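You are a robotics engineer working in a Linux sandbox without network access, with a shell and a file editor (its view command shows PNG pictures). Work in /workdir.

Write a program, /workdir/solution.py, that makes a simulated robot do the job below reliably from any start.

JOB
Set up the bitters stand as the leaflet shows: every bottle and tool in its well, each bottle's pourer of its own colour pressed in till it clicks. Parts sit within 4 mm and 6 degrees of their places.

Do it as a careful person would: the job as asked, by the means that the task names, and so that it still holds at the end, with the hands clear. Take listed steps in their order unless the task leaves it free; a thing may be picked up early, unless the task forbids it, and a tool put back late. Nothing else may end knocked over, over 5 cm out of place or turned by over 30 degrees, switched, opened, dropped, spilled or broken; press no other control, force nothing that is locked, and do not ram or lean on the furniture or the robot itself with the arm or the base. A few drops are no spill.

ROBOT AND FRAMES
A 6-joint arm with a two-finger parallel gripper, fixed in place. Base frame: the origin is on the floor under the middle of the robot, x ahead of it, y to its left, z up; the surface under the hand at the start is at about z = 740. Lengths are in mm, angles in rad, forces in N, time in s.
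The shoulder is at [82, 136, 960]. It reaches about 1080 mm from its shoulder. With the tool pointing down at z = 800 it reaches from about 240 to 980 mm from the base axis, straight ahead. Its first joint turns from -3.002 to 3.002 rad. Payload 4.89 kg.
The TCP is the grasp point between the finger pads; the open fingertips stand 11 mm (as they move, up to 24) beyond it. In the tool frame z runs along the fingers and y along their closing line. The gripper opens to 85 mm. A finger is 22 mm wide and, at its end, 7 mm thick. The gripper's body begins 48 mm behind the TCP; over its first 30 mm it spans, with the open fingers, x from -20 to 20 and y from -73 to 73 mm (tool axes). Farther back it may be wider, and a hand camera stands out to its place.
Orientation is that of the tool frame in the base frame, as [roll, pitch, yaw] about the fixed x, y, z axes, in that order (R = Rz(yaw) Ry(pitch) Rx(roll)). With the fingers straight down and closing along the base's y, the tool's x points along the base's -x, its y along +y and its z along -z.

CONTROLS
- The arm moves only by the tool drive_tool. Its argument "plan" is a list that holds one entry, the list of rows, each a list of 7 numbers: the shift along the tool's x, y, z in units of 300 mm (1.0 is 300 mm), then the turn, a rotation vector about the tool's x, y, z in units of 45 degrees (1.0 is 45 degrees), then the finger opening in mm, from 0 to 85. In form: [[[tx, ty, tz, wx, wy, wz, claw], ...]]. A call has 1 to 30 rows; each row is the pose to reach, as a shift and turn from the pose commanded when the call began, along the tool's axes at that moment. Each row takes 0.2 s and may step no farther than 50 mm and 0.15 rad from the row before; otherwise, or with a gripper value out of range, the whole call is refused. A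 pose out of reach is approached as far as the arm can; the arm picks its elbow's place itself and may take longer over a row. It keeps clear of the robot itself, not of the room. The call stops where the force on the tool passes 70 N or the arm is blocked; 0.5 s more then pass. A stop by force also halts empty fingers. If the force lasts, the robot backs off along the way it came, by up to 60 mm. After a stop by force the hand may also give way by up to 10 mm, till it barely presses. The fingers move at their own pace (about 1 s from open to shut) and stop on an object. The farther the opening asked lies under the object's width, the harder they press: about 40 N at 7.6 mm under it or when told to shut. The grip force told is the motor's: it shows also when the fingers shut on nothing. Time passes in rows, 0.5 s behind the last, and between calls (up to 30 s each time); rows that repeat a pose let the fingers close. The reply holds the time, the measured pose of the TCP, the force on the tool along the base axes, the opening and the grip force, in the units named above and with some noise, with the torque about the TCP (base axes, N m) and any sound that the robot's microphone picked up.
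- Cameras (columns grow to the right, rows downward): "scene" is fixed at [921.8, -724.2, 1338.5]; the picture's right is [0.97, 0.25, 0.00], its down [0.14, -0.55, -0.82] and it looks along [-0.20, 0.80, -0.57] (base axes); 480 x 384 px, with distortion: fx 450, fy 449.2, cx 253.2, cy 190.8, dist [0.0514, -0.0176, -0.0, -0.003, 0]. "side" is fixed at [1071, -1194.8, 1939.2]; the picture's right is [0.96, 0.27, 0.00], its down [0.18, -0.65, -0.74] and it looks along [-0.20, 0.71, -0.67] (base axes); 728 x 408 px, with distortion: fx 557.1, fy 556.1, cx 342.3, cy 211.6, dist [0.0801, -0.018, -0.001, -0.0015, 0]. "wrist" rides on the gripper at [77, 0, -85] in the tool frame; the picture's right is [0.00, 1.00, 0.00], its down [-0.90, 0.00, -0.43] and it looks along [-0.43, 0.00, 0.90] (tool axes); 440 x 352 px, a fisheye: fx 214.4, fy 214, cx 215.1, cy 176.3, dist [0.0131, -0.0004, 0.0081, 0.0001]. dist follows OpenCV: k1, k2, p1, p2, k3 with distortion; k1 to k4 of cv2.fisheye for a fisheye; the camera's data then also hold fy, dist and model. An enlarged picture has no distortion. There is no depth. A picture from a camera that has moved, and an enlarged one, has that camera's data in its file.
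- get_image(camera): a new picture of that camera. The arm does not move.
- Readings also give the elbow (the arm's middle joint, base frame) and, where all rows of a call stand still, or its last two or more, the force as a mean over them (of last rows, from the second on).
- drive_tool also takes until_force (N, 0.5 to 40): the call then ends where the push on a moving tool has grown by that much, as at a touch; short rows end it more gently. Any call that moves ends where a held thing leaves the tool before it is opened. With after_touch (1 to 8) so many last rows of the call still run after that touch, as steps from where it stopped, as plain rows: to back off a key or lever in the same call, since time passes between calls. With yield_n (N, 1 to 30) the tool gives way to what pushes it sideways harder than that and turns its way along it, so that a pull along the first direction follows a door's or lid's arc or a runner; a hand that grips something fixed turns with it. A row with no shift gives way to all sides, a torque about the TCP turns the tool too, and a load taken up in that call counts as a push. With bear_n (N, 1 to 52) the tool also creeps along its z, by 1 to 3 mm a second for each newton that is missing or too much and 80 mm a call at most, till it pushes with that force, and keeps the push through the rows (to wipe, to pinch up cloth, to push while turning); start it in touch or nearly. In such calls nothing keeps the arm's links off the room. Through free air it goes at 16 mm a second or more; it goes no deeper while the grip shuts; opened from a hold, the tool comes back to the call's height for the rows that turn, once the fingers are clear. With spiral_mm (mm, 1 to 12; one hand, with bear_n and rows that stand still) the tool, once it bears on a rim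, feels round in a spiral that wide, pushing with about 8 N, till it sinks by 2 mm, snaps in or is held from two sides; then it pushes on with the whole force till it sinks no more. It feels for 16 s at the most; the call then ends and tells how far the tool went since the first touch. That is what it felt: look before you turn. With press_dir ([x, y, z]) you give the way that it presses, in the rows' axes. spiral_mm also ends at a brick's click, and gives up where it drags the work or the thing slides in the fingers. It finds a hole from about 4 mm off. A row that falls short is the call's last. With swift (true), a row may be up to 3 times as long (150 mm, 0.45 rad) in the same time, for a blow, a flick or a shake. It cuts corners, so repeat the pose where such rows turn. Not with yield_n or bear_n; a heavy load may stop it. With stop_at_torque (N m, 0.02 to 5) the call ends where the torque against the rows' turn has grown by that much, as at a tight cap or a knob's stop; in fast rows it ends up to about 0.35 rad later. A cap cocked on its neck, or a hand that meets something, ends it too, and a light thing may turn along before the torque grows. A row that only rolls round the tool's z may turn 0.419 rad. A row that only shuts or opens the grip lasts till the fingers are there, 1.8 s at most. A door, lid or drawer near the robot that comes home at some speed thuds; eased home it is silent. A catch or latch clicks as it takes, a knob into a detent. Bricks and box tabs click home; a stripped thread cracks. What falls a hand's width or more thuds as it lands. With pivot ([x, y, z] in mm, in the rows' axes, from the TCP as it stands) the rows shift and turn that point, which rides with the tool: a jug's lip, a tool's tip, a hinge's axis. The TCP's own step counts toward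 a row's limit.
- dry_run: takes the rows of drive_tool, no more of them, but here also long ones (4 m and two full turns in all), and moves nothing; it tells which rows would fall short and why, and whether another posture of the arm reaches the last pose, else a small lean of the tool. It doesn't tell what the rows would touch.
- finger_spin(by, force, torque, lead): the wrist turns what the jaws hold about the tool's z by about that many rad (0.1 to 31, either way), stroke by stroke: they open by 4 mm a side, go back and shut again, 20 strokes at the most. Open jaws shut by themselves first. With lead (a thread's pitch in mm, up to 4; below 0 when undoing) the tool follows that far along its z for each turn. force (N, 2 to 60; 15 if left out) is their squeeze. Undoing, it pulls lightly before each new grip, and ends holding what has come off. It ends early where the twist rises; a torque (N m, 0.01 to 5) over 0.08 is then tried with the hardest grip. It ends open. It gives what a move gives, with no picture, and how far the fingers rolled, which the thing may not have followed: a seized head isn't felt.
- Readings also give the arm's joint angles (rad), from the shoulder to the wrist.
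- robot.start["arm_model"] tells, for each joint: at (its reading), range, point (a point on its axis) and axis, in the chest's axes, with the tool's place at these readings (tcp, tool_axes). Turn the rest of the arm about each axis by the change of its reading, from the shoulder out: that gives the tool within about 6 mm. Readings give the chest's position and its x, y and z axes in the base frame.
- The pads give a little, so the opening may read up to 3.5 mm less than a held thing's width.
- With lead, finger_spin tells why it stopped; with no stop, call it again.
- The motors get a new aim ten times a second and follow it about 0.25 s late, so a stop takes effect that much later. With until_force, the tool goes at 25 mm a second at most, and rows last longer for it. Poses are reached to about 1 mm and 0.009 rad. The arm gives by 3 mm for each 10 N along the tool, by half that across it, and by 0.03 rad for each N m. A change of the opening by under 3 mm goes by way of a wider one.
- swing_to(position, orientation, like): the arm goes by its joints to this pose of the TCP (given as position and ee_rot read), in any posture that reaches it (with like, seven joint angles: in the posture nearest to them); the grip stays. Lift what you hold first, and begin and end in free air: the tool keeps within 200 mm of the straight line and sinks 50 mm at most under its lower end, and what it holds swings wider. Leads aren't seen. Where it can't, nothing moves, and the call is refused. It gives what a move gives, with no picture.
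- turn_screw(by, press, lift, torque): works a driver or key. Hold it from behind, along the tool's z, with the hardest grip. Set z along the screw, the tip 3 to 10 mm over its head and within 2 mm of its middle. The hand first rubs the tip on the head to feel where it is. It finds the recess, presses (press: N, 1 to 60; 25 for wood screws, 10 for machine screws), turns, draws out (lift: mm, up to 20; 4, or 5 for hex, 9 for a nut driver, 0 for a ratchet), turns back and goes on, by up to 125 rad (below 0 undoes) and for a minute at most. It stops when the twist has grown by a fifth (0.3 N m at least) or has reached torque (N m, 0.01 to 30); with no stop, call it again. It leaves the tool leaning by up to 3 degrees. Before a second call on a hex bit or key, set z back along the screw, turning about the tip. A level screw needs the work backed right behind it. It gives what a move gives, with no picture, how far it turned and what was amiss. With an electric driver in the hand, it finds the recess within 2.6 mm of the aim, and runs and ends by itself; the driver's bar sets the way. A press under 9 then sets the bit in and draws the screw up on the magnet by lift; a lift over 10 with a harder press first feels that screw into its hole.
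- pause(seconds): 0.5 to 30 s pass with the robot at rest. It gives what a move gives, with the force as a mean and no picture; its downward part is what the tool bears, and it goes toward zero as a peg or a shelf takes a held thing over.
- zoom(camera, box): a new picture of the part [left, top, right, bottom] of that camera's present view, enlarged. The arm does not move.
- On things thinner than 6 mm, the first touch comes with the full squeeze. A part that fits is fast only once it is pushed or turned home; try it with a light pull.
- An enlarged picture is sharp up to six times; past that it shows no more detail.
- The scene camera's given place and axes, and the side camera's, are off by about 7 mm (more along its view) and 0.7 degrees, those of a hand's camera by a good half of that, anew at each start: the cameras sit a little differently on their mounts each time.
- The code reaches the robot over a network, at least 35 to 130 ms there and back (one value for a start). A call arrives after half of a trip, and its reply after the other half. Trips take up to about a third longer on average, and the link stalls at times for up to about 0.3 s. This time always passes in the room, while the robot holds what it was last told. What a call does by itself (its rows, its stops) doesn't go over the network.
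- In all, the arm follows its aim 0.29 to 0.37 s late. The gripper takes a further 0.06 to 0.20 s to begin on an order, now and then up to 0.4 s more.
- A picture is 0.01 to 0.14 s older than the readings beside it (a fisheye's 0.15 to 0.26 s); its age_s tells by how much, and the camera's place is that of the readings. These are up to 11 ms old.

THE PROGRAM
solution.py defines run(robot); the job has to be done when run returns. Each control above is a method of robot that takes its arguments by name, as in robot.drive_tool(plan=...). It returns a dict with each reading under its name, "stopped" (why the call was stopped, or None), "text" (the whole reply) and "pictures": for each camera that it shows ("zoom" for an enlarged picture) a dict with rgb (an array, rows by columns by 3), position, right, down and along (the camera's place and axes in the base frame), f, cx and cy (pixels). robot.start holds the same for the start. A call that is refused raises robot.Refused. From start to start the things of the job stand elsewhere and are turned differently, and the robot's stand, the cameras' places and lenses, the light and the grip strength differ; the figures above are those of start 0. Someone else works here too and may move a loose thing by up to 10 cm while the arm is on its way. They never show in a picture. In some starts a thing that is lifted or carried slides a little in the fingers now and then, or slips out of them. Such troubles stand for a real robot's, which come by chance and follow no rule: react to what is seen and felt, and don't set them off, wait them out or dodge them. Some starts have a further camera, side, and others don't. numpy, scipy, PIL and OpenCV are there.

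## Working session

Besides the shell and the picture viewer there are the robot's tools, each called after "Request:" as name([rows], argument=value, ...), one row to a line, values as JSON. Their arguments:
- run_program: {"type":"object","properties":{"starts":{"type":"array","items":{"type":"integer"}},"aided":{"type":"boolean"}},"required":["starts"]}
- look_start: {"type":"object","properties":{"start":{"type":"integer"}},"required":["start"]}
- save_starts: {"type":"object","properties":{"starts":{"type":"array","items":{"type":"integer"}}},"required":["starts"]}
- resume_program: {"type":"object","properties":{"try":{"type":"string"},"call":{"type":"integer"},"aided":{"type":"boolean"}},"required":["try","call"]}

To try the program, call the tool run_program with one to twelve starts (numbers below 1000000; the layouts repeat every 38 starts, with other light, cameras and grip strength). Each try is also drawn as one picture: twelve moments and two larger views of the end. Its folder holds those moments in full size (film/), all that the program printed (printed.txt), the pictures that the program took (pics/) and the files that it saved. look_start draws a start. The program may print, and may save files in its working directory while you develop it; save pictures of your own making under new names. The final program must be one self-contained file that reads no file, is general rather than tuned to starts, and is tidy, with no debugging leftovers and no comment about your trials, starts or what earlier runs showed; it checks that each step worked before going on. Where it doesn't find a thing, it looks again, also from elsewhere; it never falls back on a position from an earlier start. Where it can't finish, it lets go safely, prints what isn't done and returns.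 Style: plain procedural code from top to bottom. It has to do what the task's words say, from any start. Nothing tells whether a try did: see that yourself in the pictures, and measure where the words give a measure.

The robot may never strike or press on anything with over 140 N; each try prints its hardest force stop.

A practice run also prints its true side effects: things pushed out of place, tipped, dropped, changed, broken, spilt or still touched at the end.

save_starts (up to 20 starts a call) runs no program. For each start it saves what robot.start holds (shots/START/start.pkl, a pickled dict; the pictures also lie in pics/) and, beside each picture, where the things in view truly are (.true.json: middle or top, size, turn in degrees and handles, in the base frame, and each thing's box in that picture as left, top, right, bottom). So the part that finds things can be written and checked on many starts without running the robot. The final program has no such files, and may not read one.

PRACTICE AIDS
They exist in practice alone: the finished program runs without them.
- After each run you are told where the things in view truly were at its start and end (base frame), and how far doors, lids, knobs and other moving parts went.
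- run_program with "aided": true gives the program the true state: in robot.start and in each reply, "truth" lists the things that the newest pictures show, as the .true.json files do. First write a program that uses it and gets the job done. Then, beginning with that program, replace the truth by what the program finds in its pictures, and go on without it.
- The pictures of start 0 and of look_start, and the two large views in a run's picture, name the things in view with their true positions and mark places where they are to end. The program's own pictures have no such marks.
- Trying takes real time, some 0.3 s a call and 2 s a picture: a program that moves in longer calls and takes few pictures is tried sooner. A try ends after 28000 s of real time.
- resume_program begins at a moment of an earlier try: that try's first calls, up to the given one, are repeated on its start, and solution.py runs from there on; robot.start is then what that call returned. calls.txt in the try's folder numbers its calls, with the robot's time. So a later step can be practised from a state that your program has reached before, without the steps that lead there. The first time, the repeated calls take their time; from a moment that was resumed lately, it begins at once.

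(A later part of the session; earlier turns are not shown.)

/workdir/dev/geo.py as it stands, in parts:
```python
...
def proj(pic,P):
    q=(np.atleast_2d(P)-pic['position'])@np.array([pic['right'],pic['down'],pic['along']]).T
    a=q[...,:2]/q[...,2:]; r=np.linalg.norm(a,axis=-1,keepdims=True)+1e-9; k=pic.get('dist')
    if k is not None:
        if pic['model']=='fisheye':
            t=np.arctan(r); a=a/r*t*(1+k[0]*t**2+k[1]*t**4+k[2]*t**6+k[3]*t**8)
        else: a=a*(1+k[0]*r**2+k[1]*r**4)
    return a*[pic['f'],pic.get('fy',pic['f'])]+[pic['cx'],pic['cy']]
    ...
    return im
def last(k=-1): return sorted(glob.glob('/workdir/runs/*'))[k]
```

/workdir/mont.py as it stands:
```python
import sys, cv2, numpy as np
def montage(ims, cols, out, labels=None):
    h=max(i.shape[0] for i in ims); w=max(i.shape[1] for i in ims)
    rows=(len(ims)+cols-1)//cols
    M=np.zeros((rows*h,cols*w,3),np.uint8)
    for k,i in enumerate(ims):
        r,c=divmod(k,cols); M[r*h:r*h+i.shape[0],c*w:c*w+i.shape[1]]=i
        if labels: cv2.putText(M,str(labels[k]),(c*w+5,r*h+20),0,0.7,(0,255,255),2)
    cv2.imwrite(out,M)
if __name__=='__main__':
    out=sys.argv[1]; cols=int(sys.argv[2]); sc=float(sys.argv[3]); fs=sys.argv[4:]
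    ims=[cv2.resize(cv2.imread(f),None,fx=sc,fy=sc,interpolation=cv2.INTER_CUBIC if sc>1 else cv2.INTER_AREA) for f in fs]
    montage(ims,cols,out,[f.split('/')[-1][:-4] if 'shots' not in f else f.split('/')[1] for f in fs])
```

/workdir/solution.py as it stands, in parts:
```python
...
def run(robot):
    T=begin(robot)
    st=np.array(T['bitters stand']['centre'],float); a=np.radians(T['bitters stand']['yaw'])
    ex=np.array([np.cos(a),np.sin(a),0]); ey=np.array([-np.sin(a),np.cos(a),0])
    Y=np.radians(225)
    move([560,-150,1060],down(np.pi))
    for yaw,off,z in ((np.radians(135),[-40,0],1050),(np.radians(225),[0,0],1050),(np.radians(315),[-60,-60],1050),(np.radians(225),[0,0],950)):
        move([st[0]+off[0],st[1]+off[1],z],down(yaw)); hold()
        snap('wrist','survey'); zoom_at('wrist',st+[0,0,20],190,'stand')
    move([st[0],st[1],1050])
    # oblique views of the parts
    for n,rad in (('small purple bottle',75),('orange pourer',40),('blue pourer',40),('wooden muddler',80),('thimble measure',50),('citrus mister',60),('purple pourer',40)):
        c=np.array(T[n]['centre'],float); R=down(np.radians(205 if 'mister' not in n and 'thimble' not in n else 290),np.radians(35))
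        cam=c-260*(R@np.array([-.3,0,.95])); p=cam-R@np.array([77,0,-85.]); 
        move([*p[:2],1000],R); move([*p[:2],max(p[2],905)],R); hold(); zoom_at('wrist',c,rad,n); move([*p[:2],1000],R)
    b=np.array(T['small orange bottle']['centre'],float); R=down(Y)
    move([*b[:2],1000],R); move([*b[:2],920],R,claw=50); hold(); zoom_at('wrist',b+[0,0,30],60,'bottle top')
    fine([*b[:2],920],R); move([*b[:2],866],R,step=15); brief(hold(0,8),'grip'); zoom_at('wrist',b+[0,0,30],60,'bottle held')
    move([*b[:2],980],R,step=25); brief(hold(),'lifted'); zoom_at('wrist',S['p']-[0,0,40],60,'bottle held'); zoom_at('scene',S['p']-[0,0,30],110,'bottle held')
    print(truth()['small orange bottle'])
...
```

View /workdir/v/a.png

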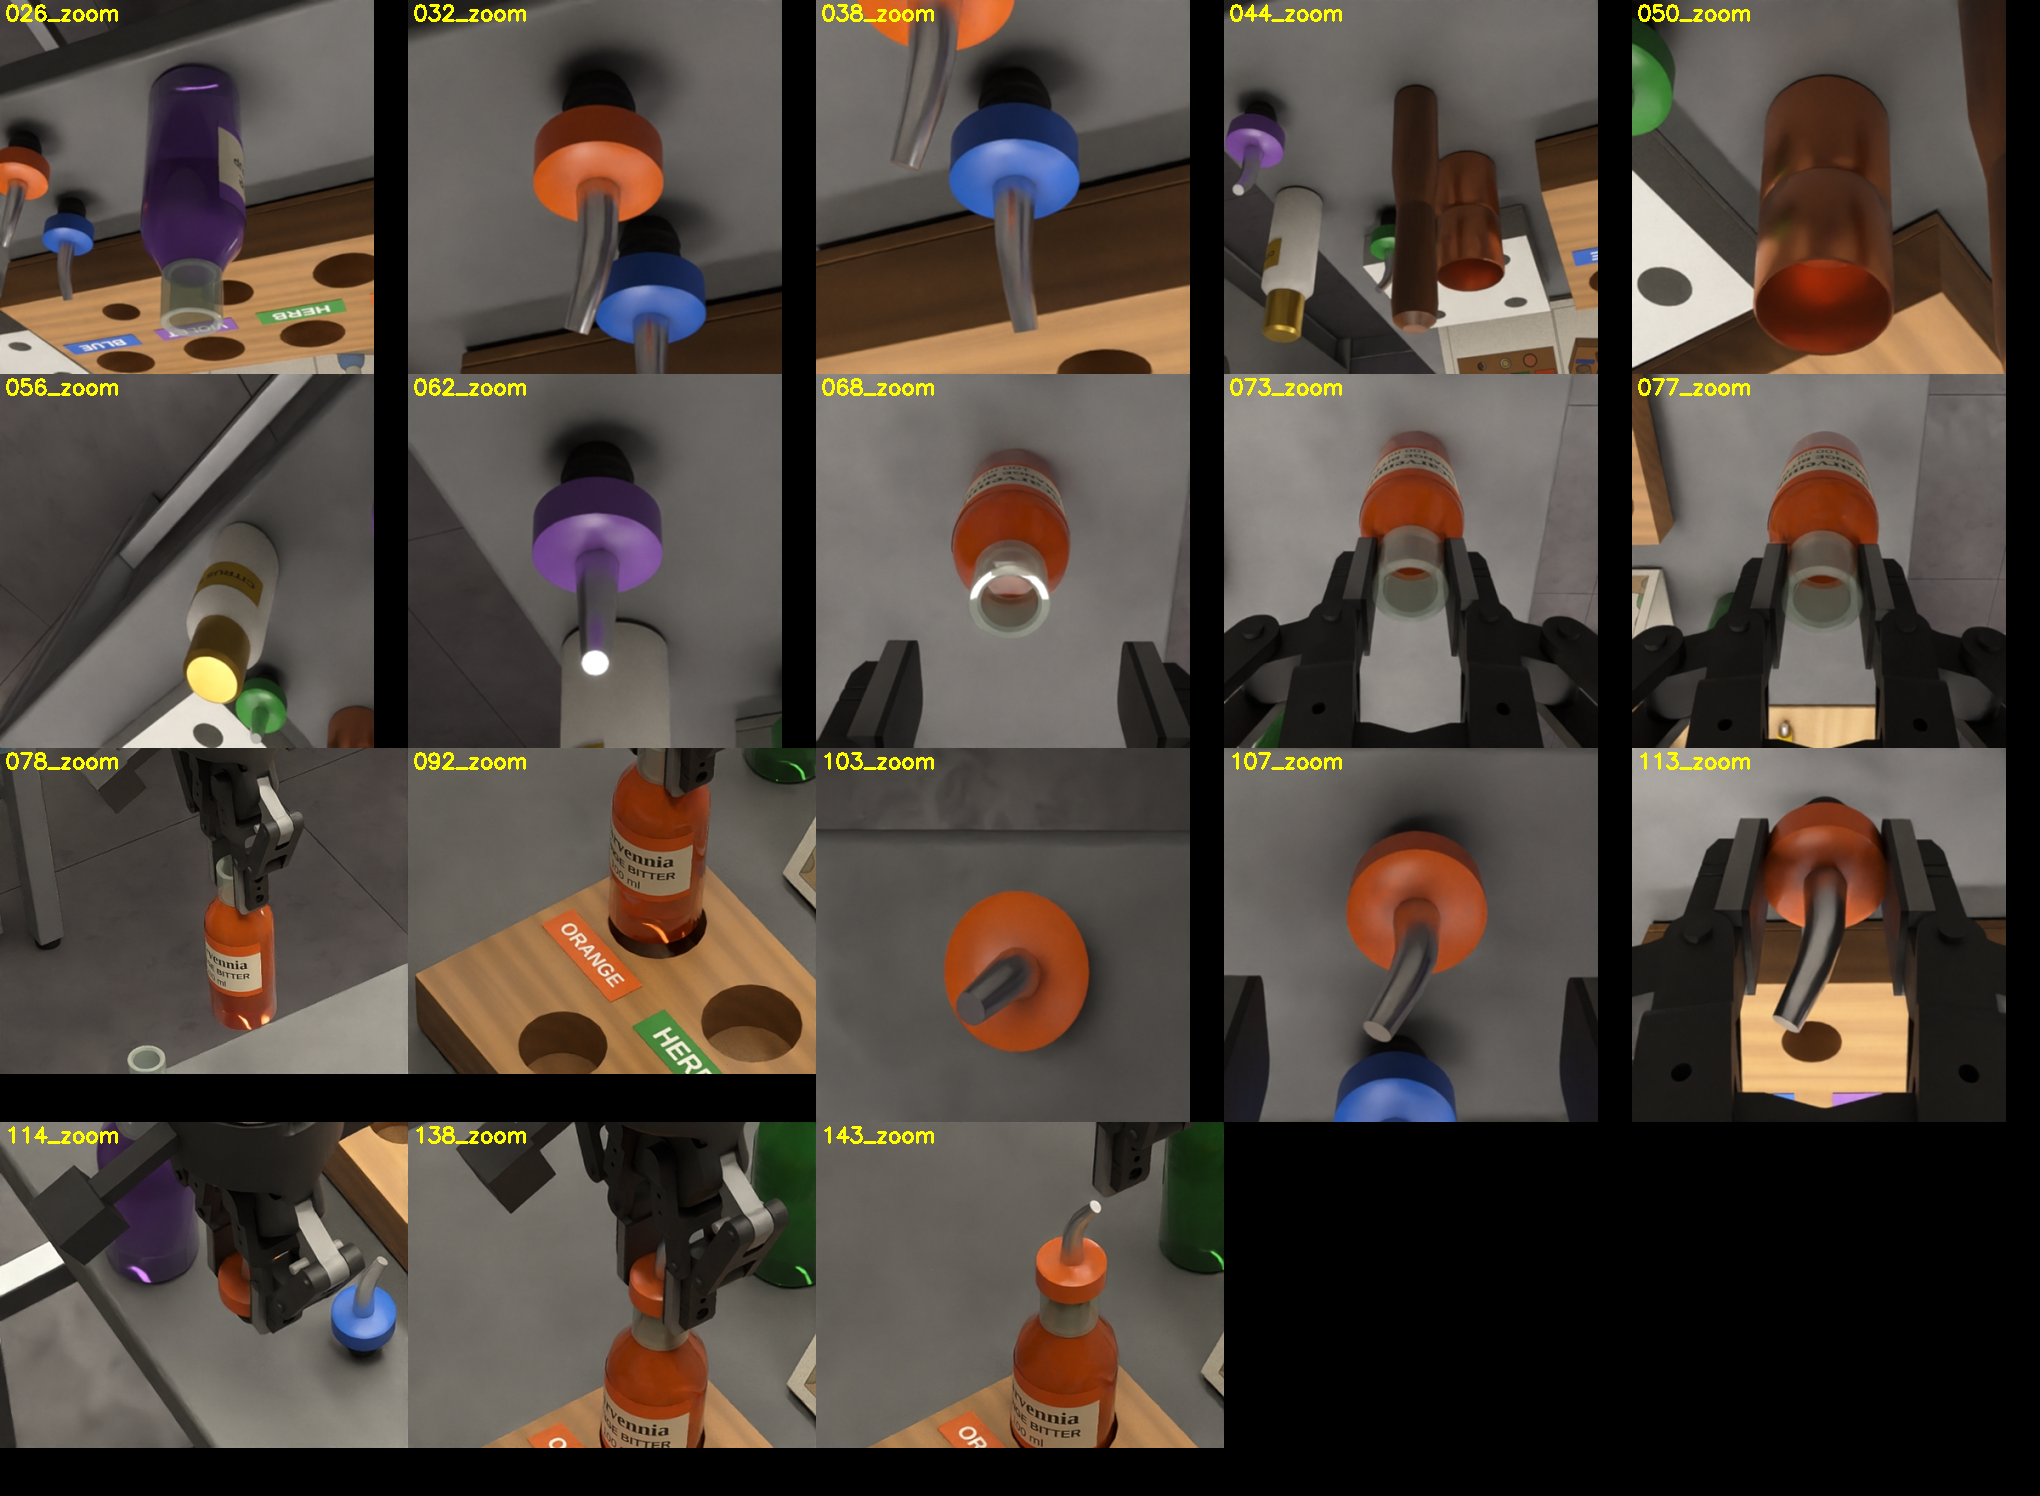

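```bash
cd /workdir; cat > dev/t2.py <<'E'
import sys; sys.path.insert(0,'dev')
from geo import *
def cam(p,m):
    A=np.array([p['right'],p['down'],p['along']]); U,_,V=np.linalg.svd(A); A=U@V
    q=dict(p); q['position']=p['position']+A.T@m[:3]; A=Rot.from_rotvec(m[3:]/300).as_matrix()@A
    q['right'],q['down'],q['along']=A; return q
W=[(-117,38,24),(-39,38,24),(39,38,24),(117,38,24),(-78,-45,21),(0,-45,17),(78,-45,13)]
def model(W):
    P=[];T=[];I=[]
    for k,(x,y,r) in enumerate(W):
        a=np.arange(0,2*np.pi,3/r); P.append(np.c_[x+r*np.cos(a),y+r*np.sin(a),0*a]); T.append(np.c_[-np.sin(a),np.cos(a),0*a]); I+=[k]*len(a)
    return np.vstack(P),np.vstack(T),np.array(I)
def world(P,s): return Rot.from_rotvec([0,0,s[2]/100]).apply(P)+[s[0],s[1],780]
def run(L,s0,show=True):
    V=[p for p in L if p['tag']=='stand']
    x=np.r_[s0,np.zeros(6)]
    P,T,I=model(W)
    for rng in (8,6,3,2,1.5,1.5):
        obs=[]
        for p in V:
            c=cam(p,x[3:]); u=proj(c,world(P,x)); t=proj(c,world(P+T,x))-u; n=np.c_[t[:,1],-t[:,0]]/np.linalg.norm(t,axis=1)[:,None]
            sc=p['f']/np.median((world(P,x)-c['position'])@c['along'])
            d=np.arange(-rng*sc-1,rng*sc+1.01,.25); g=(u[:,None]+n[:,None]*d[:,None]).astype(np.float32)
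            im=cv2.GaussianBlur(p['rgb'].astype(np.float32).mean(2),(0,0),.7)
            v=cv2.remap(im,g[...,0],g[...,1],cv2.INTER_CUBIC); gr=v[:,4:]-v[:,:-4]; dd=d[2:-2]
            k=np.clip(gr.argmax(1),1,len(dd)-2); i=np.arange(len(k)); a,b,c_=gr[i,k-1],gr[i,k],gr[i,k+1]
            off=dd[k]+.25*np.clip(.5*(a-c_)/(a-2*b+c_-1e-9),-1,1)
            ok=(b>4)&(u.min(1)>3)&(u.max(1)<436)
            obs.append((u+n*off[:,None],n,ok,sc))
        def res(x): return np.concatenate([(((proj(cam(p,x[3:]),world(P,x))-o)*n).sum(1)/sc)[ok] for p,(o,n,ok,sc) in zip(V,obs)]+[x[3:6]/30,x[6:]/20])
        from scipy.optimize import least_squares
        r=least_squares(res,x,loss='cauchy',f_scale=max(.2,rng/6)); x=r.x
    print(np.round(x,2),'yaw',np.degrees(x[2]/100),'rms',np.median(abs(r.fun)))
    print('sd',np.round(np.sqrt(np.diag(np.linalg.inv(r.jac.T@r.jac)))*.2,2))
    if show:
      for p,(o,n,ok,sc) in zip(V,obs):
        e=((o-proj(cam(p,x[3:]),world(P,x)))*n).sum(1)/sc; out=[]
        for k in range(7):
            m=ok&(I==k)&(abs(e)<1)
            if m.sum()>10: out.append(np.round(np.linalg.lstsq(np.c_[T[m,1],-T[m,0],np.ones(m.sum())],e[m],rcond=None)[0],2).tolist())
        print(out)
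    return x
if __name__=='__main__':
    for d,s in (('005_start2',[785,-14,np.radians(-45)*100]),('007_start9',[688,-6,np.radians(-44)*100])):
        x=run(pickle.load(open(f'runs/{d}/log.pkl','rb')),s); np.save(f'runs/{d}/cal.npy',x)
E
python3 dev/t2.py
```

```text
[784.73 -12.57 -77.28  -7.71  22.5  -25.28  -5.99  -3.57   3.52] yaw -44.28009310132331 rms 0.5800051422701835
sd [0.05 0.06 0.11 0.76 0.61 0.19 0.45 0.55 0.31]
[[0.15, -0.16, 0.35], [-0.18, -0.23, 0.11], [0.11, -0.24, 0.07], [-0.24, -0.2, 0.44], [1.5, 0.69, -1.24]]
[[-0.15, -0.06, -0.03], [-0.13, 0.03, 0.14], [0.39, -0.22, 0.17], [-0.27, 0.16, 0.12], [0.94, -0.03, 0.76], [0.58, -2.47, 2.16]]
[[-0.11, 0.09, 0.04], [0.17, 0.25, -0.38], [0.91, -0.08, -0.69], [0.74, -0.11, -0.36], [-0.0, 0.04, 0.21], [-1.51, 0.3, 1.23]]
[]
[688.13  -8.55 -86.98 -15.57   7.78  10.11 -10.72  -9.45 -15.65] yaw -49.83816463378841 rms 0.9509804841673507
sd [0.09 0.1  0.21 0.38 0.45 0.21 0.37 0.34 0.59]
[[0.79, -0.17, -0.58]]
[[-0.76, 0.92, 0.92]]
[[0.43, -0.11, 0.11]]
[]
```

```bash
cd /workdir; sed -i 's/n=np.c_\[t\[:,1\],-t\[:,0\]\]/n=np.c_[-t[:,1],t[:,0]]/' dev/t2.py; python3 dev/t2.py
```

```text
[ 7.8485e+02 -1.4180e+01 -7.8660e+01 -2.9600e+00  8.6000e-01  2.1300e+00
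 -7.2000e-01  1.7600e+00 -3.7000e-01] yaw -45.071233111557554 rms 0.1549899478217124
sd [0.02 0.02 0.04 0.2  0.18 0.04 0.14 0.15 0.11]
[[0.06, -0.09, 0.09], [0.11, -0.17, 0.12], [0.12, -0.11, 0.02], [0.12, -0.12, 0.06], [0.08, -0.17, 0.12], [0.19, -0.07, 0.12], [0.28, -0.09, 0.08]]
[[0.0, 0.2, 0.02], [0.02, 0.13, 0.08], [-0.1, 0.2, 0.05], [0.0, 0.2, 0.16], [-0.11, 0.3, 0.16], [-0.21, 0.25, 0.14], [-0.06, 0.24, 0.23]]
[[-0.18, -0.07, 0.1], [-0.17, -0.09, 0.15], [-0.32, 0.03, 0.1], [-0.21, 0.17, 0.03], [-0.0, -0.02, 0.17], [0.0, 0.13, 0.15], [-0.01, 0.17, 0.08]]
[[0.08, 0.03, 0.02], [0.1, -0.16, 0.1], [0.06, -0.17, 0.06], [0.1, -0.39, 0.23], [-0.04, -0.07, 0.1], [-0.04, -0.15, 0.17], [-0.12, -0.32, 0.2]]
[687.89  -5.67 -76.2   -0.82   3.94 -10.79  -1.89  -1.32   1.27] yaw -43.659070595023906 rms 0.1281346250375832
sd [0.02 0.02 0.04 0.1  0.1  0.04 0.08 0.08 0.12]
[[-0.06, 0.02, 0.06], [-0.03, -0.02, 0.08], [-0.05, -0.05, 0.1], [0.09, -0.06, 0.01], [-0.06, -0.01, 0.1], [0.04, 0.04, 0.01], [0.16, -0.06, -0.1]]
[[0.01, -0.06, -0.03], [0.03, -0.15, 0.07], [-0.02, -0.05, 0.01], [0.01, 0.08, 0.04], [0.08, -0.11, 0.05], [-0.11, -0.04, 0.09], [0.08, 0.05, 0.1]]
[[0.18, 0.01, -0.14], [0.11, -0.04, -0.02], [-0.04, -0.07, 0.04], [-0.17, -0.05, 0.11], [0.07, 0.09, -0.12], [0.03, 0.17, 0.05], [-0.28, -0.1, 0.19]]
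[[-0.14, 0.11, -0.21], [0.03, 0.09, -0.13], [0.01, -0.05, -0.09], [-0.08, -0.06, -0.07], [0.05, -0.09, 0.07], [-0.21, -0.19, 0.01], [-0.01, 0.04, -0.03]]
```

```bash
cd /workdir; mkdir -p src; cat > src/a_geometry.py <<'E'
"""Sets up the bitters stand in the leaflet's order: bottles, pourers, tools.

Lengths are in mm and angles in rad. A pose is a 4 x 4 matrix in the base frame. A part's own frame
has its origin in the middle of its foot and z along its axis; a pourer's spout bends towards -x.
"""
import cv2
import numpy as np
from scipy import ndimage
from scipy.spatial.transform import Rotation

# ---------------------------------------------------------------- the kit

TABLE = 740.0
UP = np.array([0.0, 0.0, 1.0])
COLOURS = ("orange", "green", "purple", "blue")
TOOLS = ("thimble", "mister", "muddler")
PARTS = [c + " bottle" for c in COLOURS] + [c + " pourer" for c in COLOURS] + list(TOOLS)

STAND_HEIGHT, WELL_FLOOR, BLOCK_HEIGHT, PLUG = 40.0, 8.0, 27.0, 18.0
WELLS = {"orange bottle": (-117, 38, 24), "green bottle": (-39, 38, 24), "purple bottle": (39, 38, 24),
         "blue bottle": (117, 38, 24), "thimble": (-78, -45, 21), "mister": (0, -45, 17),
         "muddler": (78, -45, 13)}  # x, y and radius in the stand's frame

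# The outer profile of each round part as (height, radius), and the heights of its sharp rims.
PROFILE = {
    "bottle": [(0, 21), (3, 23), (82, 23), (92, 20), (104, 12.5), (125, 12.5)],
    "pourer": [(0, 6.5), (6, 8.7), (18, 8.7), (18.01, 15), (29, 15)],
    "thimble": [(0, 20), (77, 20)],
    "mister": [(0, 16), (70, 16), (78, 10.5), (102, 10.5)],
    "muddler": [(0, 12), (55, 12), (75, 9), (130, 10.5), (137, 6)],
}
RIMS = {"bottle": (0, 104, 125), "pourer": (0, 18.01, 29), "thimble": (0, 77), "mister": (0, 78, 102),
        "muddler": (0, 137)}
SPOUT = np.array([(0, 29, 4.5), (0, 42, 4.2), (-3, 54, 3.6), (-10, 66, 2.8)])  # x, z, radius

# The same parts as stacked cylinders (bottom, top, radius), for clearance and for lines of sight.
STACK = {
    "bottle": [(0, 87, 23), (87, 100, 19), (100, 125, 12.5)],
    "pourer": [(0, 18, 8.7), (18, 29, 15)],
    "thimble": [(0, 77, 20)],
    "mister": [(0, 75, 16), (75, 102, 10.5)],
    "muddler": [(0, 62, 12), (62, 137, 10.5)],
}


# ---------------------------------------------------------------- poses and solids

def kind_of(name):
    return name.split()[-1]


def unit(v):
    v = np.asarray(v, float)
    return v / (np.linalg.norm(v, axis=-1, keepdims=True) + 1e-12)


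def wrap(angle):
    return (angle + np.pi) % (2 * np.pi) - np.pi


def pose(place=(0, 0, 0), turn=(0, 0, 0)):
    """A pose from a place and a rotation matrix or rotation vector."""
    T = np.eye(4)
    T[:3, :3] = turn if np.ndim(turn) == 2 else Rotation.from_rotvec(turn).as_matrix()
    T[:3, 3] = place
    return T


def shifted(T, by):
    return pose(T[:3, 3] + by, T[:3, :3])


def apply(T, points):
    return np.asarray(points, float) @ T[:3, :3].T + T[:3, 3]


def inverse(T):
    return pose(-T[:3, :3].T @ T[:3, 3], T[:3, :3].T)


def heading(T):
    return np.arctan2(T[1, 0], T[0, 0])


def lean(T):
    return np.arccos(np.clip(T[2, 2], -1, 1))


def turn_between(a, b):
    """The shortest rotation vector that takes the direction a to b."""
    normal = np.cross(a, b)
    size = np.linalg.norm(normal)
    return (normal / size if size > 1e-9 else np.array([1.0, 0, 0])) * np.arctan2(size, np.dot(a, b))


def box(middle, half, turn=(0, 0, 0)):
    return "box", pose(middle, turn), np.array(half, float)


def rod(a, b, radius):
    a, b = np.array(a, float), np.array(b, float)
    half = np.array([radius, radius, np.linalg.norm(b - a) / 2])
    return "rod", pose((a + b) / 2, turn_between(UP, unit(b - a))), half


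def moved(T, solids):
    return [(shape, T @ own, half) for shape, own, half in solids]


def solids_of(name, T):
    kind = kind_of(name)
    if kind == "stand":
        own = [box((0, 0, STAND_HEIGHT / 2), (155, 80, STAND_HEIGHT / 2))]
    elif kind == "block":
        own = [box((0, 0, BLOCK_HEIGHT / 2), (60, 60, BLOCK_HEIGHT / 2))]
    elif kind == "leaflet":
        own = [box((0, -26, 132), (210, 2.5, 150), (-0.49, 0, 0)), box((0, 0, 1.5), (210, 96.5, 1.5))]
    else:
        own = [rod((0, 0, low), (0, 0, high), radius) for low, high, radius in STACK[kind]]
        if kind == "pourer":
            own += [rod((a[0], 0, a[1]), (b[0], 0, b[1]), a[2]) for a, b in zip(SPOUT, SPOUT[1:])]
    return moved(T, own)


def solids_but(world, *left_out):
    return [s for name, T in world.items() if name not in left_out for s in solids_of(name, T)]


def distance(solid, points):
    """How far each point is outside the solid (below 0: inside)."""
    shape, T, half = solid
    p = np.abs((points - T[:3, 3]) @ T[:3, :3])
    q = p - half if shape == "box" else np.stack([np.hypot(p[:, 0], p[:, 1]) - half[0], p[:, 2] - half[2]], 1)
    return np.sqrt((np.maximum(q, 0) ** 2).sum(1)) + np.minimum(q.max(1), 0)


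def first_hit(solids, eye, points):
    """Where the sight line to each point first meets a solid: 0 at the eye, 1 at the point, inf if never."""
    first = np.full(len(points), np.inf)
    for shape, T, half in solids:
        o = (eye - T[:3, 3]) @ T[:3, :3]
        d = (points - eye) @ T[:3, :3] + 1e-9
        ends = np.stack([(-half - o) / d, (half - o) / d])
        enter, leave = ends.min(0).max(1), ends.max(0).min(1)
        if shape == "rod":
            a, b = d[:, 0] ** 2 + d[:, 1] ** 2, d[:, :2] @ o[:2]
            root = np.sqrt(np.maximum(b * b - a * (o[:2] @ o[:2] - half[0] ** 2), 0))
            enter, leave = np.maximum(enter, (-b - root) / a), np.minimum(leave, (-b + root) / a)
        first = np.where((enter < leave) & (enter > 0), np.minimum(first, enter), first)
    return first


def skin(solid, spacing):
    """Points on the surface of a solid."""
    shape, T, half = solid
    steps = [np.linspace(-h, h, int(np.ceil(2 * h / spacing)) + 1) for h in half]
    if shape == "box":
        p = np.stack(np.meshgrid(*steps), -1).reshape(-1, 3)
        return apply(T, p[(np.abs(p) > half - 1e-6).any(1)])
    rings = [(half[0], z) for z in steps[2]]
    rings += [(r, z) for r in np.arange(half[0] - spacing, 0, -spacing) for z in (-half[2], half[2])]
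    p = [(r * np.cos(a), r * np.sin(a), z) for r, z in rings
         for a in np.linspace(0, 2 * np.pi, max(8, int(2 * np.pi * r / spacing)), endpoint=False)]
    return apply(T, p)


# ---------------------------------------------------------------- the hand

def tip_reach(opening):
    """How far the fingertips stand beyond the TCP: their links swing on an arc."""
    return np.sqrt(57.5 ** 2 - (opening / 2 - 5.7) ** 2) - 33


def hand_solids(opening):
    """The gripper with its camera, in the tool frame; the two pads come first."""
    tip, y = tip_reach(opening), opening / 2
    swing = np.arctan2(37, 44) - np.arcsin((y - 5.7) / 57.5)
    knuckle, heel = np.array([y + 7.5, tip - 44.5]), np.array([y + 25.5, tip - 51])
    crank = np.array([30.6, -83.5]) + 31.7 * np.array([np.cos(swing - 0.12), np.sin(swing - 0.12)])
    links = [((y + 8, tip - 24), knuckle, 11, 5), (knuckle, heel, 13.5, 6), (heel, crank, 13.5, 6),
             ((13.2, -77.5), knuckle, 19.5, 6), ((30.6, -83.5), crank, 12, 6)]
    solids = [box((0, side * (y + 3.75), tip - 18.75), (11, 3.75, 18.75)) for side in (-1, 1)]
    for side in (-1, 1):
        for a, b, width, thick in links:
            a, b = np.array([0, side * a[0], a[1]]), np.array([0, side * b[0], b[1]])
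            half = (width, thick, np.linalg.norm(b - a) / 2 + thick * 0.8)
            solids.append(box((a + b) / 2, half, turn_between(UP, unit(b - a))))
    return solids + [box((0, 0, -80), (30, 36, 16)), rod((0, 0, -90), (0, 0, -150), 40),
                     box((-47, 0, -72), (14, 17, 18)), rod((30, 0, -115), (80, 0, -100), 9),
                     box((83, 0, -98), (15, 15, 13), (0, -0.445, 0))]
E
cat > src/b_camera.py <<'E'


# ---------------------------------------------------------------- cameras

def camera_pose(picture):
    """The pose that the robot gives for a picture's camera: x right, y down, z along its view."""
    u, _, v = np.linalg.svd(np.array([picture["right"], picture["down"], picture["along"]]).T)
    return pose(picture["position"], u @ v)


def project(view, points):
    """The pixels of points in a view; points behind the camera land far outside of it."""
    T = view["pose"]
    p = (np.asarray(points, float) - T[:3, 3]) @ T[:3, :3]
    a = p[..., :2] / np.maximum(p[..., 2:], 1e-3)
    r = np.linalg.norm(a, axis=-1, keepdims=True) + 1e-9
    if view.get("model") == "fisheye":
        t, k = np.arctan(r), view["dist"]
        a = a / r * t * (1 + k[0] * t ** 2 + k[1] * t ** 4 + k[2] * t ** 6 + k[3] * t ** 8)
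    elif view.get("model"):
        k, s = view["dist"], np.minimum(r, 1.2) ** 2
        x, y = np.clip(a[..., :1], -2, 2), np.clip(a[..., 1:], -2, 2)
        a = a * (1 + k[0] * s + k[1] * s * s) + np.concatenate(
            [2 * k[2] * x * y + k[3] * (s + 2 * x * x), k[2] * (s + 2 * y * y) + 2 * k[3] * x * y], -1)
    pixels = a * [view["f"], view.get("fy", view["f"])] + [view["cx"], view["cy"]]
    return np.where(p[..., 2:] > 1, np.clip(pixels, -1e4, 1e4), -1e4)


def in_frame(view, pixels, border=2):
    rows, columns = view["rgb"].shape[:2]
    return ((pixels >= border) & (pixels <= [columns - 1 - border, rows - 1 - border])).all(-1)


def sample(image, pixels):
    """The image's values at an array of pixels."""
    flat = pixels.reshape(-1, 2).astype(np.float32)
    padded = np.vstack([flat, np.zeros((256 - len(flat) % 256, 2), np.float32)]).reshape(-1, 256, 2)
    values = cv2.remap(image, padded, None, cv2.INTER_LINEAR)
    return values.reshape(-1, *image.shape[2:])[:len(flat)].reshape(pixels.shape[:-1] + image.shape[2:])
E
cat > src/d_edges.py <<'E'


# ---------------------------------------------------------------- exact poses from edges

def circle(x, y, z, radius, spacing):
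    """Points on a level circle, with their tangents."""
    a = np.linspace(0, 2 * np.pi, max(12, int(2 * np.pi * radius / spacing)), endpoint=False)
    return (np.c_[x + radius * np.cos(a), y + radius * np.sin(a), z + 0 * a], np.c_[-np.sin(a), np.cos(a), 0 * a])


def line(a, b, spacing):
    a, b = np.array(a, float), np.array(b, float)
    count = max(1, int(np.linalg.norm(b - a) / spacing))
    return a + (np.arange(count)[:, None] + 0.5) / count * (b - a), np.tile(unit(b - a), (count, 1))


def frame(corners, spacing):
    return [line(a, b, spacing) for a, b in zip(corners, corners[1:] + corners[:1])]


def joined(pieces):
    return np.vstack([p for p, _ in pieces]), np.vstack([t for _, t in pieces])


def spout_outline(eye):
    pieces = []
    for a, b in zip(SPOUT, SPOUT[1:]):
        points, tangents = line((a[0], 0, a[1]), (b[0], 0, b[1]), 1.0)
        radii = np.interp(points[:, 2], SPOUT[:, 1], SPOUT[:, 2])[:, None]
        across = np.cross(tangents, unit(points - eye))
        if np.linalg.norm(across[0]) > 0.2:
            pieces += [(points + side * radii * unit(across), tangents) for side in (-1, 1)]
    end = pose((SPOUT[-1, 0], 0, SPOUT[-1, 1]), turn_between(UP, tangents[0]))
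    points, tangents = circle(0, 0, 0, SPOUT[-1, 2], 0.8)
    return pieces + [(apply(end, points), tangents @ end[:3, :3].T)]


def round_outline(kind, eye, with_spout):
    """The edges of a round part that an eye sees, all in the part's own frame."""
    heights, radii = np.array(PROFILE[kind], float).T
    spacing = 1.5 if kind == "pourer" else 2.5
    pieces = [circle(0, 0, z, np.interp(z, heights, radii), spacing) for z in RIMS[kind]]
    off_axis, bearing = np.hypot(eye[0], eye[1]) + 1e-6, np.arctan2(eye[1], eye[0])
    for z0, z1, r0, r1 in zip(heights, heights[1:], radii, radii[1:]):
        cosine = (r0 + (r1 - r0) / (z1 - z0) * (eye[2] - z0)) / off_axis
        if abs(cosine) < 0.95:
            for a in (bearing - np.arccos(cosine), bearing + np.arccos(cosine)):
                pieces.append(line((r0 * np.cos(a), r0 * np.sin(a), z0), (r1 * np.cos(a), r1 * np.sin(a), z1), spacing))
    points, tangents = joined(pieces)
    seen = np.ones(len(points), bool)
    if kind == "pourer" and with_spout:
        seen = first_hit(solids_of(kind, np.eye(4))[2:], eye, points) > 1
        points, tangents = joined([(points[seen], tangents[seen])] + spout_outline(eye))
    ray = points[:, None] + unit(eye - points)[:, None] * np.geomspace(1, 140, 40)[:, None]
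    inside = np.hypot(ray[..., 0], ray[..., 1]) < np.interp(ray[..., 2], heights + 0.01, radii, 0, 0) - 0.3
    seen = ~inside.any(1)
    return points[seen], tangents[seen]


def outline(name, eye, with_spout=False):
    """Points on a thing's visible edges and their tangents, in its own frame."""
    kind = kind_of(name)
    if kind == "stand":
        rim = frame([(x, y, STAND_HEIGHT) for x, y in ((-155, -80), (155, -80), (155, 80), (-155, 80))], 8)
        return joined([circle(x, y, STAND_HEIGHT, r, 3) for x, y, r in WELLS.values()] + rim)
    return round_outline(kind, eye, with_spout)


def find_edges(name, T, view, others, reach, with_spout=False):
    """For each visible outline point: its place, the direction across the edge, how far along that the
    picture's edge lies, whether there is one, and the size of a pixel there."""
    eye = view["pose"][:3, 3]
    points, tangents = outline(name, apply(inverse(T), eye), with_spout)
    points, tangents = apply(T, points), tangents @ T[:3, :3].T
    across = unit(np.cross(points - eye, tangents))
    seen = in_frame(view, project(view, points), 4)
    for side in (-1, 1):
        seen &= first_hit(others + view["robot"], eye, points + side * across) > 0.99
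    points, across = points[seen], across[seen]
    if not len(points):
        return points, across, np.zeros(0), np.zeros(0, bool), np.zeros(0)
    pixel = 1 / np.linalg.norm(project(view, points + across) - project(view, points), axis=1)
    reach = max(reach, 1.5 * np.median(pixel))
    steps = np.linspace(-reach, reach, 25) * 1.2
    step = steps[1] - steps[0]
    blur = max(0.7, 0.8 * step / np.median(pixel))
    tones = sample(cv2.GaussianBlur(view["lab"], (0, 0), blur),
                   project(view, points[:, None] + across[:, None] * steps[:, None]))
    slope = (tones[:, 4:] - tones[:, :-4]) * (blur * pixel / (4 * step))[:, None, None]
    strength = np.linalg.norm(slope, axis=2)
    if name == "stand":
        in_well = np.abs(apply(inverse(T), points)[:, :2] / [155, 80]).max(1) < 0.99
        strength[in_well] = np.maximum(slope[in_well, :, 0], 0)
    steps = steps[2:-2]
    before, here, after = strength[:, :-2], strength[:, 1:-1], strength[:, 2:]
    peaks = np.where((here >= before) & (here > after), here * np.exp(-(steps[1:-1] / reach) ** 2), 0)
    row, best = np.arange(len(points)), peaks.argmax(1)
    a, b, c = before[row, best], here[row, best], after[row, best]
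    offset = steps[best + 1] + step * np.clip((c - a) / (2 * (2 * b - a - c) + 1e-6), -0.5, 0.5)
    return points, across, offset, peaks[row, best] > 0.5, pixel


def robust_solve(rows, values, noise, prior, drift, tolerance):
    """Least squares that plays down values more than tolerance off; prior holds drift + answer near 0."""
    x = np.zeros(rows.shape[1])
    for widen in (4, 2, 1.5, 1, 1, 1):
        weight = 1 / noise ** 2 / (1 + ((values - rows @ x) / (tolerance * widen)) ** 2) ** 2
        normal = rows.T @ (rows * weight[:, None]) + np.diag(prior ** -2.0)
        x = np.linalg.solve(normal, rows.T @ (values * weight) - drift / prior ** 2)
    return x


def fit_edges(name, T, views, others, freedom, reaches=(3, 2, 1.2, 0.8, 0.8), with_spout=False):
    """Moves a pose till the thing's outline lies on the pictures' edges. freedom holds the shift and the
    turn to be expected, about the thing's own axes. Returns the pose and the share of outline confirmed."""
    middle = pose((0, 0, MIDDLE.get(kind_of(name), 0)))
    drift, share = np.zeros(6), 0.0
    for reach in reaches:
        found = [find_edges(name, T, view, others, reach, with_spout) for view in views]
        points, across, offset, good, pixel = (np.concatenate(column) for column in zip(*found))
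        if good.sum() < 12:
            return T, 0.0
        share = np.mean(good & (np.abs(offset) < 0.3 + 0.8 * pixel))
        own, way = apply(inverse(T @ middle), points[good]), across[good] @ T[:3, :3]
        x = robust_solve(np.c_[way, np.cross(own, way)], offset[good], 0.5 + 2 * pixel[good],
                         np.array(freedom, float), drift, 0.35 * reach + 0.5 * pixel[good])
        T, drift = T @ middle @ pose(x[:3], x[3:]) @ inverse(middle), drift + x
    return T, share


def calibrate(stand, views, mounts, others):
    """Fits the stand's pose together with how each camera really sits on its mount."""
    cameras = sorted({view["camera"] for view in views})
    prior = np.array([50, 50, 0.2] + [7, 7, 14, 0.012, 0.012, 0.012] * len(cameras))
    drift = np.zeros(len(prior))
    for reach in (14, 10, 7, 4, 2.5, 1.5, 1.2, 1.2):
        rows, values, pixels, shares = [], [], [], {}
        for view in views:
            points, across, offset, good, pixel = find_edges("stand", stand, view, others, reach)
            shares.setdefault(view["camera"], []).extend(good & (np.abs(offset) < 0.3 + 0.8 * pixel))
            row = np.zeros((len(points), len(prior)))
            row[:, :3] = np.c_[across[:, :2], np.cross(points - stand[:3, 3], across)[:, 2]]
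            own, way = apply(inverse(view["pose"]), points), across @ view["pose"][:3, :3]
            first = 3 + 6 * cameras.index(view["camera"])
            row[:, first:first + 6] = -np.c_[way, np.cross(own, way)]
            rows.append(row[good])
            values.append(offset[good])
            pixels.append(pixel[good])
        pixels = np.concatenate(pixels)
        x = robust_solve(np.vstack(rows), np.concatenate(values), 0.3 + pixels, prior, drift,
                         0.3 * reach + 0.3 * pixels)
        drift += x
        stand = pose(stand[:3, 3] + [x[0], x[1], 0], (0, 0, heading(stand) + x[2]))
        for camera, change in zip(cameras, x[3:].reshape(-1, 6)):
            mounts[camera] = mounts[camera] @ pose(change[:3], change[3:])
        for view in views:
            view["pose"] = view["given"] @ mounts[view["camera"]]
    return stand, {camera: np.mean(marks) if marks else 0.0 for camera, marks in shares.items()}
E
cat >> src/a_geometry.py <<'E'
E
sed -i 's/^SPOUT = /MIDDLE = {"bottle": 50, "pourer": 23.5, "thimble": 38.5, "mister": 90, "muddler": 68.5}  # of the coloured piece\nSPOUT = /' src/a_geometry.py
cat > dev/util.py <<'E'
import glob, pickle, sys, time, json
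def load(files=None):
    src=''.join(open(f).read() for f in sorted(glob.glob('/workdir/src/[a-y]_*.py')))
    open('/workdir/dev/_all.py','w').write(src)
load()
from _all import *
import _all
np.set_printoptions(precision=2,suppress=True,linewidth=200)
def oldview(p,mounts):
    v=dict(p); v['camera']=p['cam']; v['given']=camera_pose(p); v['pose']=v['given']@mounts[p['cam']]
    v['lab']=cv2.cvtColor(p['rgb'].astype(np.float32)/255,cv2.COLOR_RGB2Lab)
    v['robot']=moved(pose(p['p'],p['R']),hand_solids(p['width'])[:-2 if p['cam']=='wrist' else None]); return v
NAMES={'bitters stand':'stand','thimble measure':'thimble','citrus mister':'mister','wooden muddler':'muddler','bitters leaflet':'leaflet','pourer block':'block'}
def tname(n): return NAMES.get(n,n.replace('small ',''))
def tpose(t):
    return pose([*t['centre'][:2],t['foot_top_z'][0]],(0,0,np.radians(t['yaw'])))
def dots(im,view,P,col=(0,255,255),sc=1):
    for u in project(view,P):
        x,y=int(round((u[0]+.5)*sc-.5)),int(round((u[1]+.5)*sc-.5))
        if 0<=x<im.shape[1]-1 and 0<=y<im.shape[0]-1: im[y:y+2,x:x+2]=col
    return im
def bgr(view,sc=1): return cv2.resize(view['rgb'][...,::-1].copy(),None,fx=sc,fy=sc,interpolation=cv2.INTER_CUBIC)
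def draw(im,view,name,T,col=(0,255,255),sc=1,spout=True):
    P,_=outline(name,apply(inverse(T),view['pose'][:3,3]),spout); return dots(im,view,apply(T,P),col,sc)
def wire(im,view,solids,col=(0,255,255),sc=1):
    for s in solids:
        u=project(view,skin(s,6)); u=u[u[:,0]>-9000]
        if len(u)>2: cv2.polylines(im,[cv2.convexHull(((u+.5)*sc-.5).round().astype(np.int32))],True,col,1)
    return im
sys.path.insert(0,'/workdir')
from mont import montage
def lastrun(k=-1): return sorted(glob.glob('/workdir/runs/*'))[k]
E
cat > dev/t3.py <<'E'
from util import *
L=pickle.load(open('runs/007_start9/log.pkl','rb'))
mounts={'wrist':np.eye(4),'scene':np.eye(4)}
V=[oldview(p,mounts) for p in L if p['tag']=='stand']
t=time.time(); st,sh=calibrate(pose([690,-8,740],(0,0,np.radians(-43))),V,mounts,[]); print(st[:3,3],np.degrees(heading(st)),sh,mounts['wrist'][:3,3],time.time()-t)
ims=[]
for p in L:
    if p['cam']!='wrist' or p['tag'] in('stand','survey') or 'held' in p['tag'] or p['tag']=='blue pourer': continue
    v=oldview(p,mounts); n={'bottle top':'small orange bottle','pourer above':'orange pourer','pourer top':'orange pourer'}.get(p['tag'],p['tag'])
    t=[t for t in p['truth'] if t['name']==n][0]; T=tpose(t)
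    T2,s=fit_edges(tname(n),T,[v],[],[1,1,.01,1e-4,1e-4,1e-4]); print(n,T2[:3,3]-T[:3,3],s)
    ims.append(draw(bgr(v,1.4),v,tname(n),T2,sc=1.4))
montage(ims,3,'v/a.png')
E
python3 dev/t3.py
```

```text
[687.88  -5.68 740.  ] -43.658962899441505 {'wrist': np.float64(1.0)} [ -0.78   3.69 -10.78] 0.33888888359069824
small purple bottle [-0.14  0.8   0.  ] 0.81875
orange pourer [0.58 0.96 0.  ] 0.8148148148148148
wooden muddler [0.34 0.45 0.  ] 0.9507042253521126
thimble measure [-0.22  0.58 -0.  ] 0.875
citrus mister [0.48 1.15 0.  ] 0.6296296296296297
purple pourer [0.75 0.97 0.  ] 0.8592592592592593
small orange bottle [0.33 0.66 0.  ] 0.8796992481203008
orange pourer [0.72 0.81 0.  ] 1.0
orange pourer [0.99 0.75 0.  ] 0.9439252336448598
```

View /workdir/v/a.png

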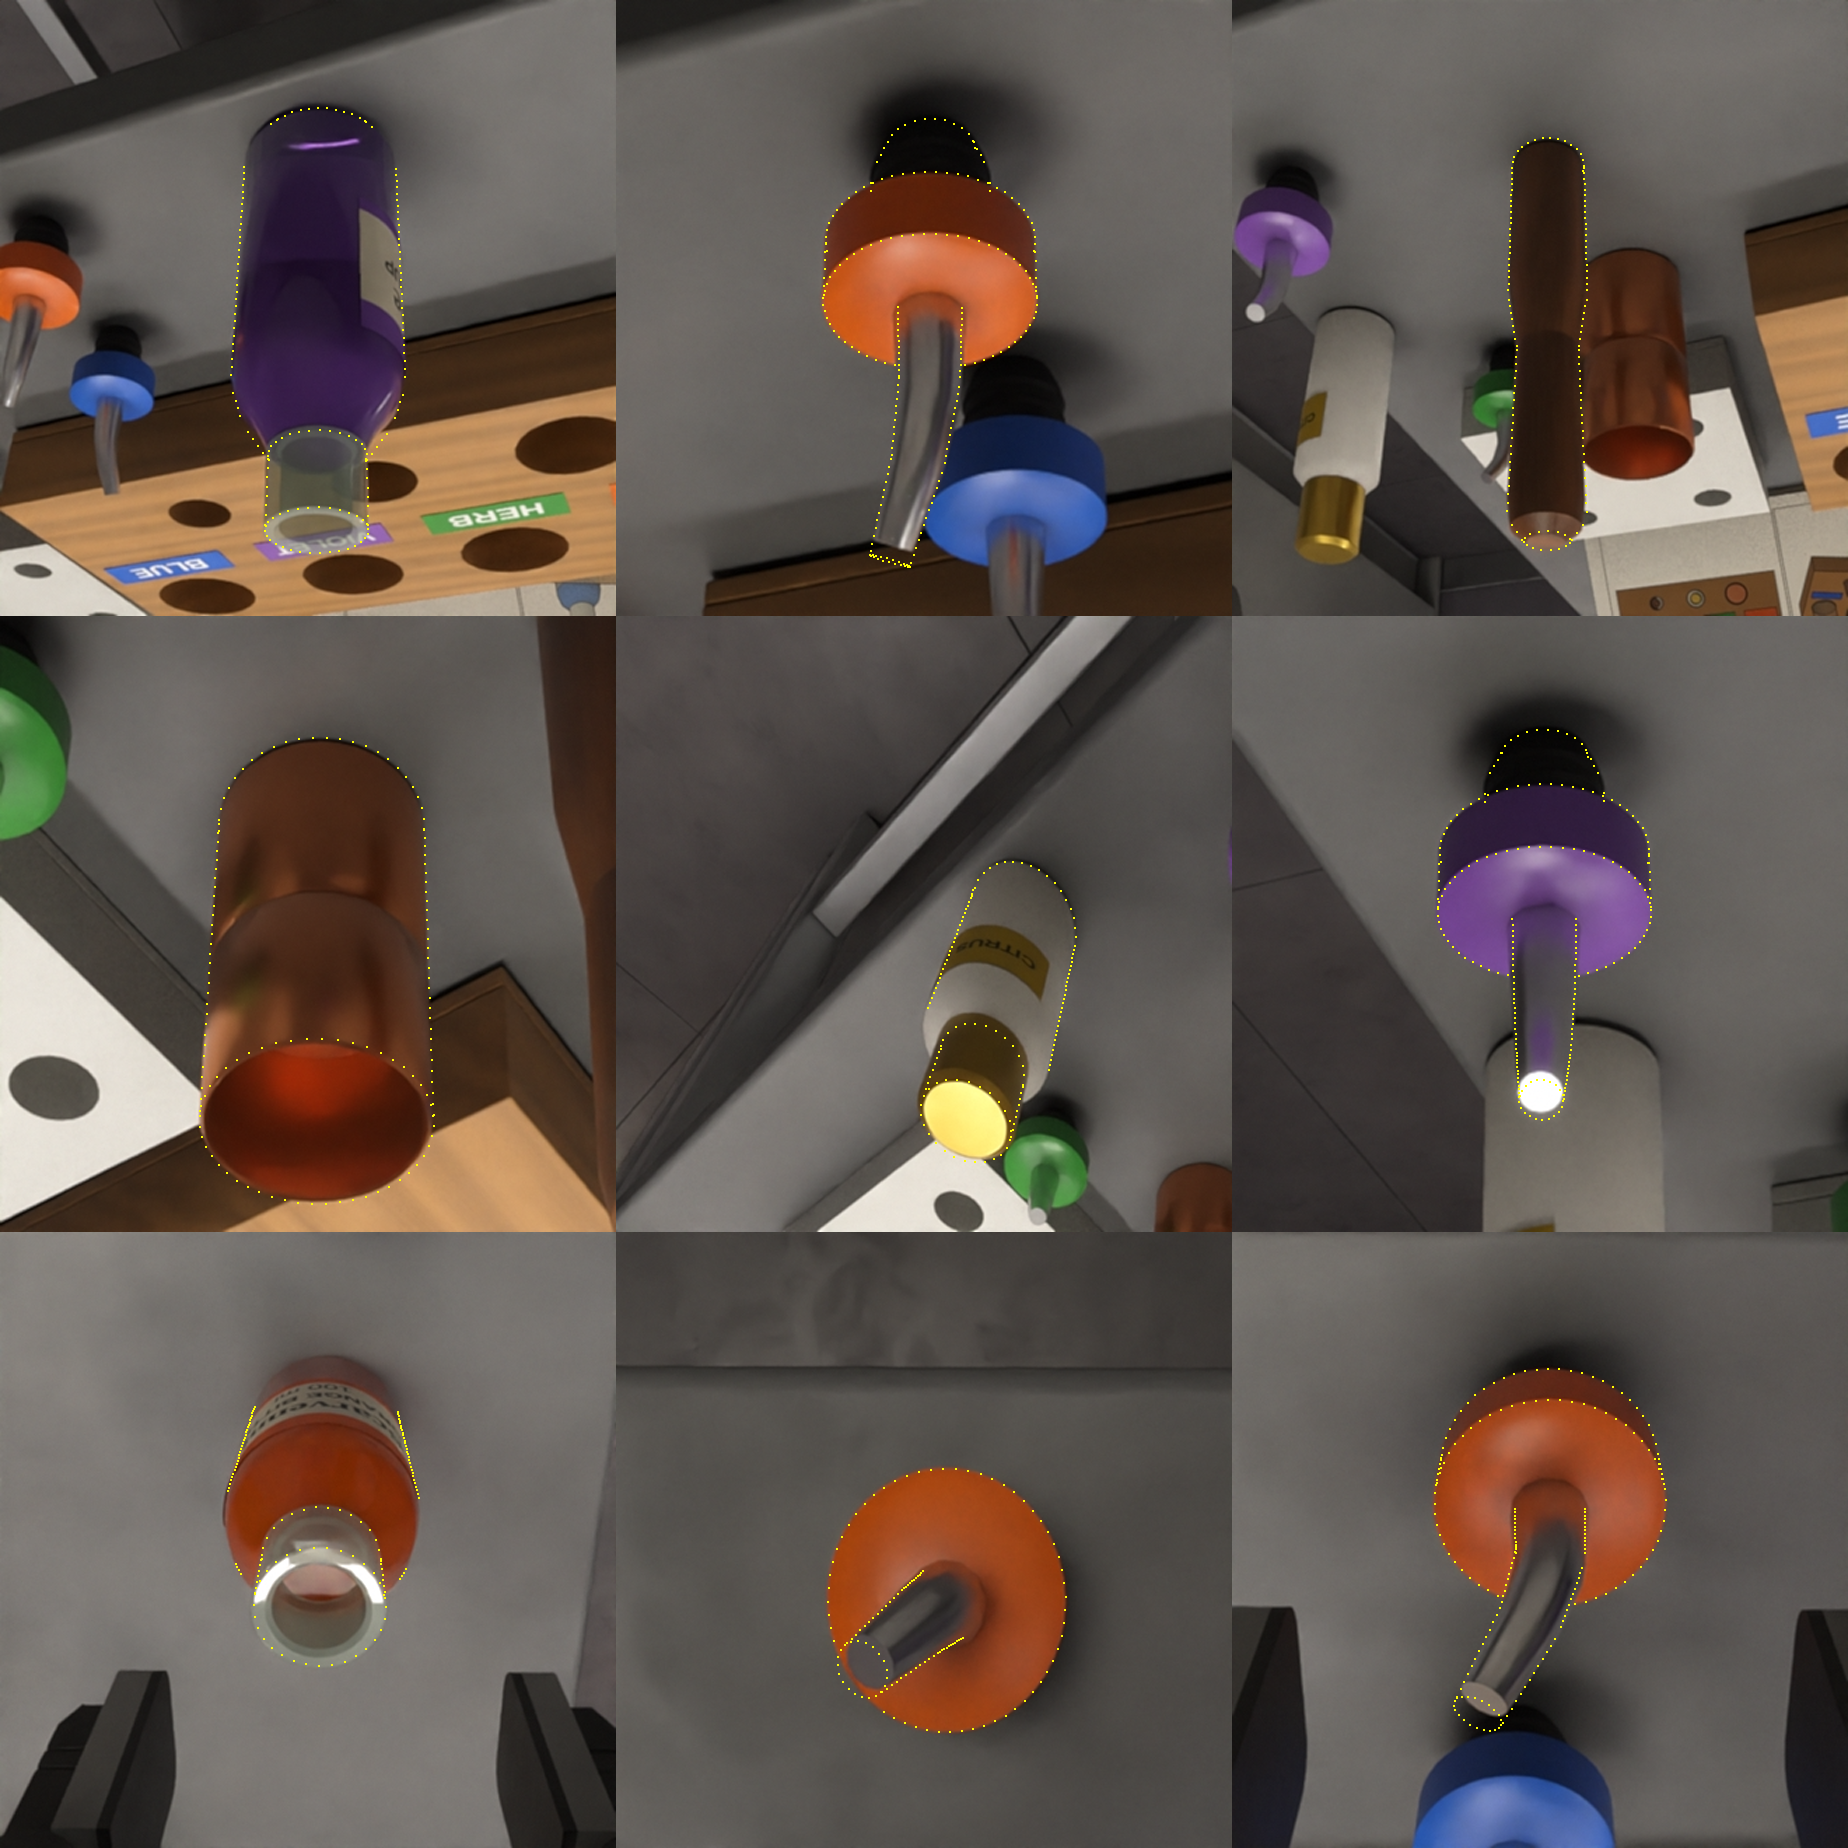

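```bash
cd /workdir; cat > dev/t4.py <<'E'
from util import *
L=pickle.load(open('runs/005_start2/log.pkl','rb'))
mounts={'wrist':np.eye(4),'scene':np.eye(4)}
V=[oldview(p,mounts) for p in L if p['tag']=='stand' or p['cam']=='scene']
st,sh=calibrate(pose([785,-14,740],(0,0,np.radians(-45))),V,mounts,[]); print(st[:3,3],np.degrees(heading(st)),sh,mounts)
ims=[]
for v in V:
    if v['camera']=='scene' and len(ims)!=2 or len(ims)==2 and v['width']<1:
        im=cv2.convertScaleAbs(bgr(v,1.9),alpha=1.4,beta=10); H=v['robot']
        if len(ims)==3:
            wire(im,v,solids_of('leaflet',pose([1034,48,740],(0,0,np.radians(-44))))+solids_of('block',pose([989,-179,740],(0,0,np.radians(-58)))),(0,0,255),1.9)
        ims.append(wire(im,v,H,sc=1.9))
montage(ims,2,'v/a.png')
E
python3 dev/t4.py
```

```text
[784.82 -14.18 740.  ] -45.04016040748324 {'scene': np.float64(0.997588908981314), 'wrist': np.float64(1.0)} {'wrist': array([[ 1.  , -0.  , -0.  , -3.33],
       [ 0.  ,  1.  , -0.  ,  1.11],
       [ 0.  ,  0.  ,  1.  ,  2.06],
       [ 0.  ,  0.  ,  0.  ,  1.  ]]), 'scene': array([[ 1.  , -0.01,  0.01,  2.17],
       [ 0.01,  1.  ,  0.01, -0.87],
       [-0.01, -0.01,  1.  ,  9.65],
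       [ 0.  ,  0.  ,  0.  ,  1.  ]])}
```

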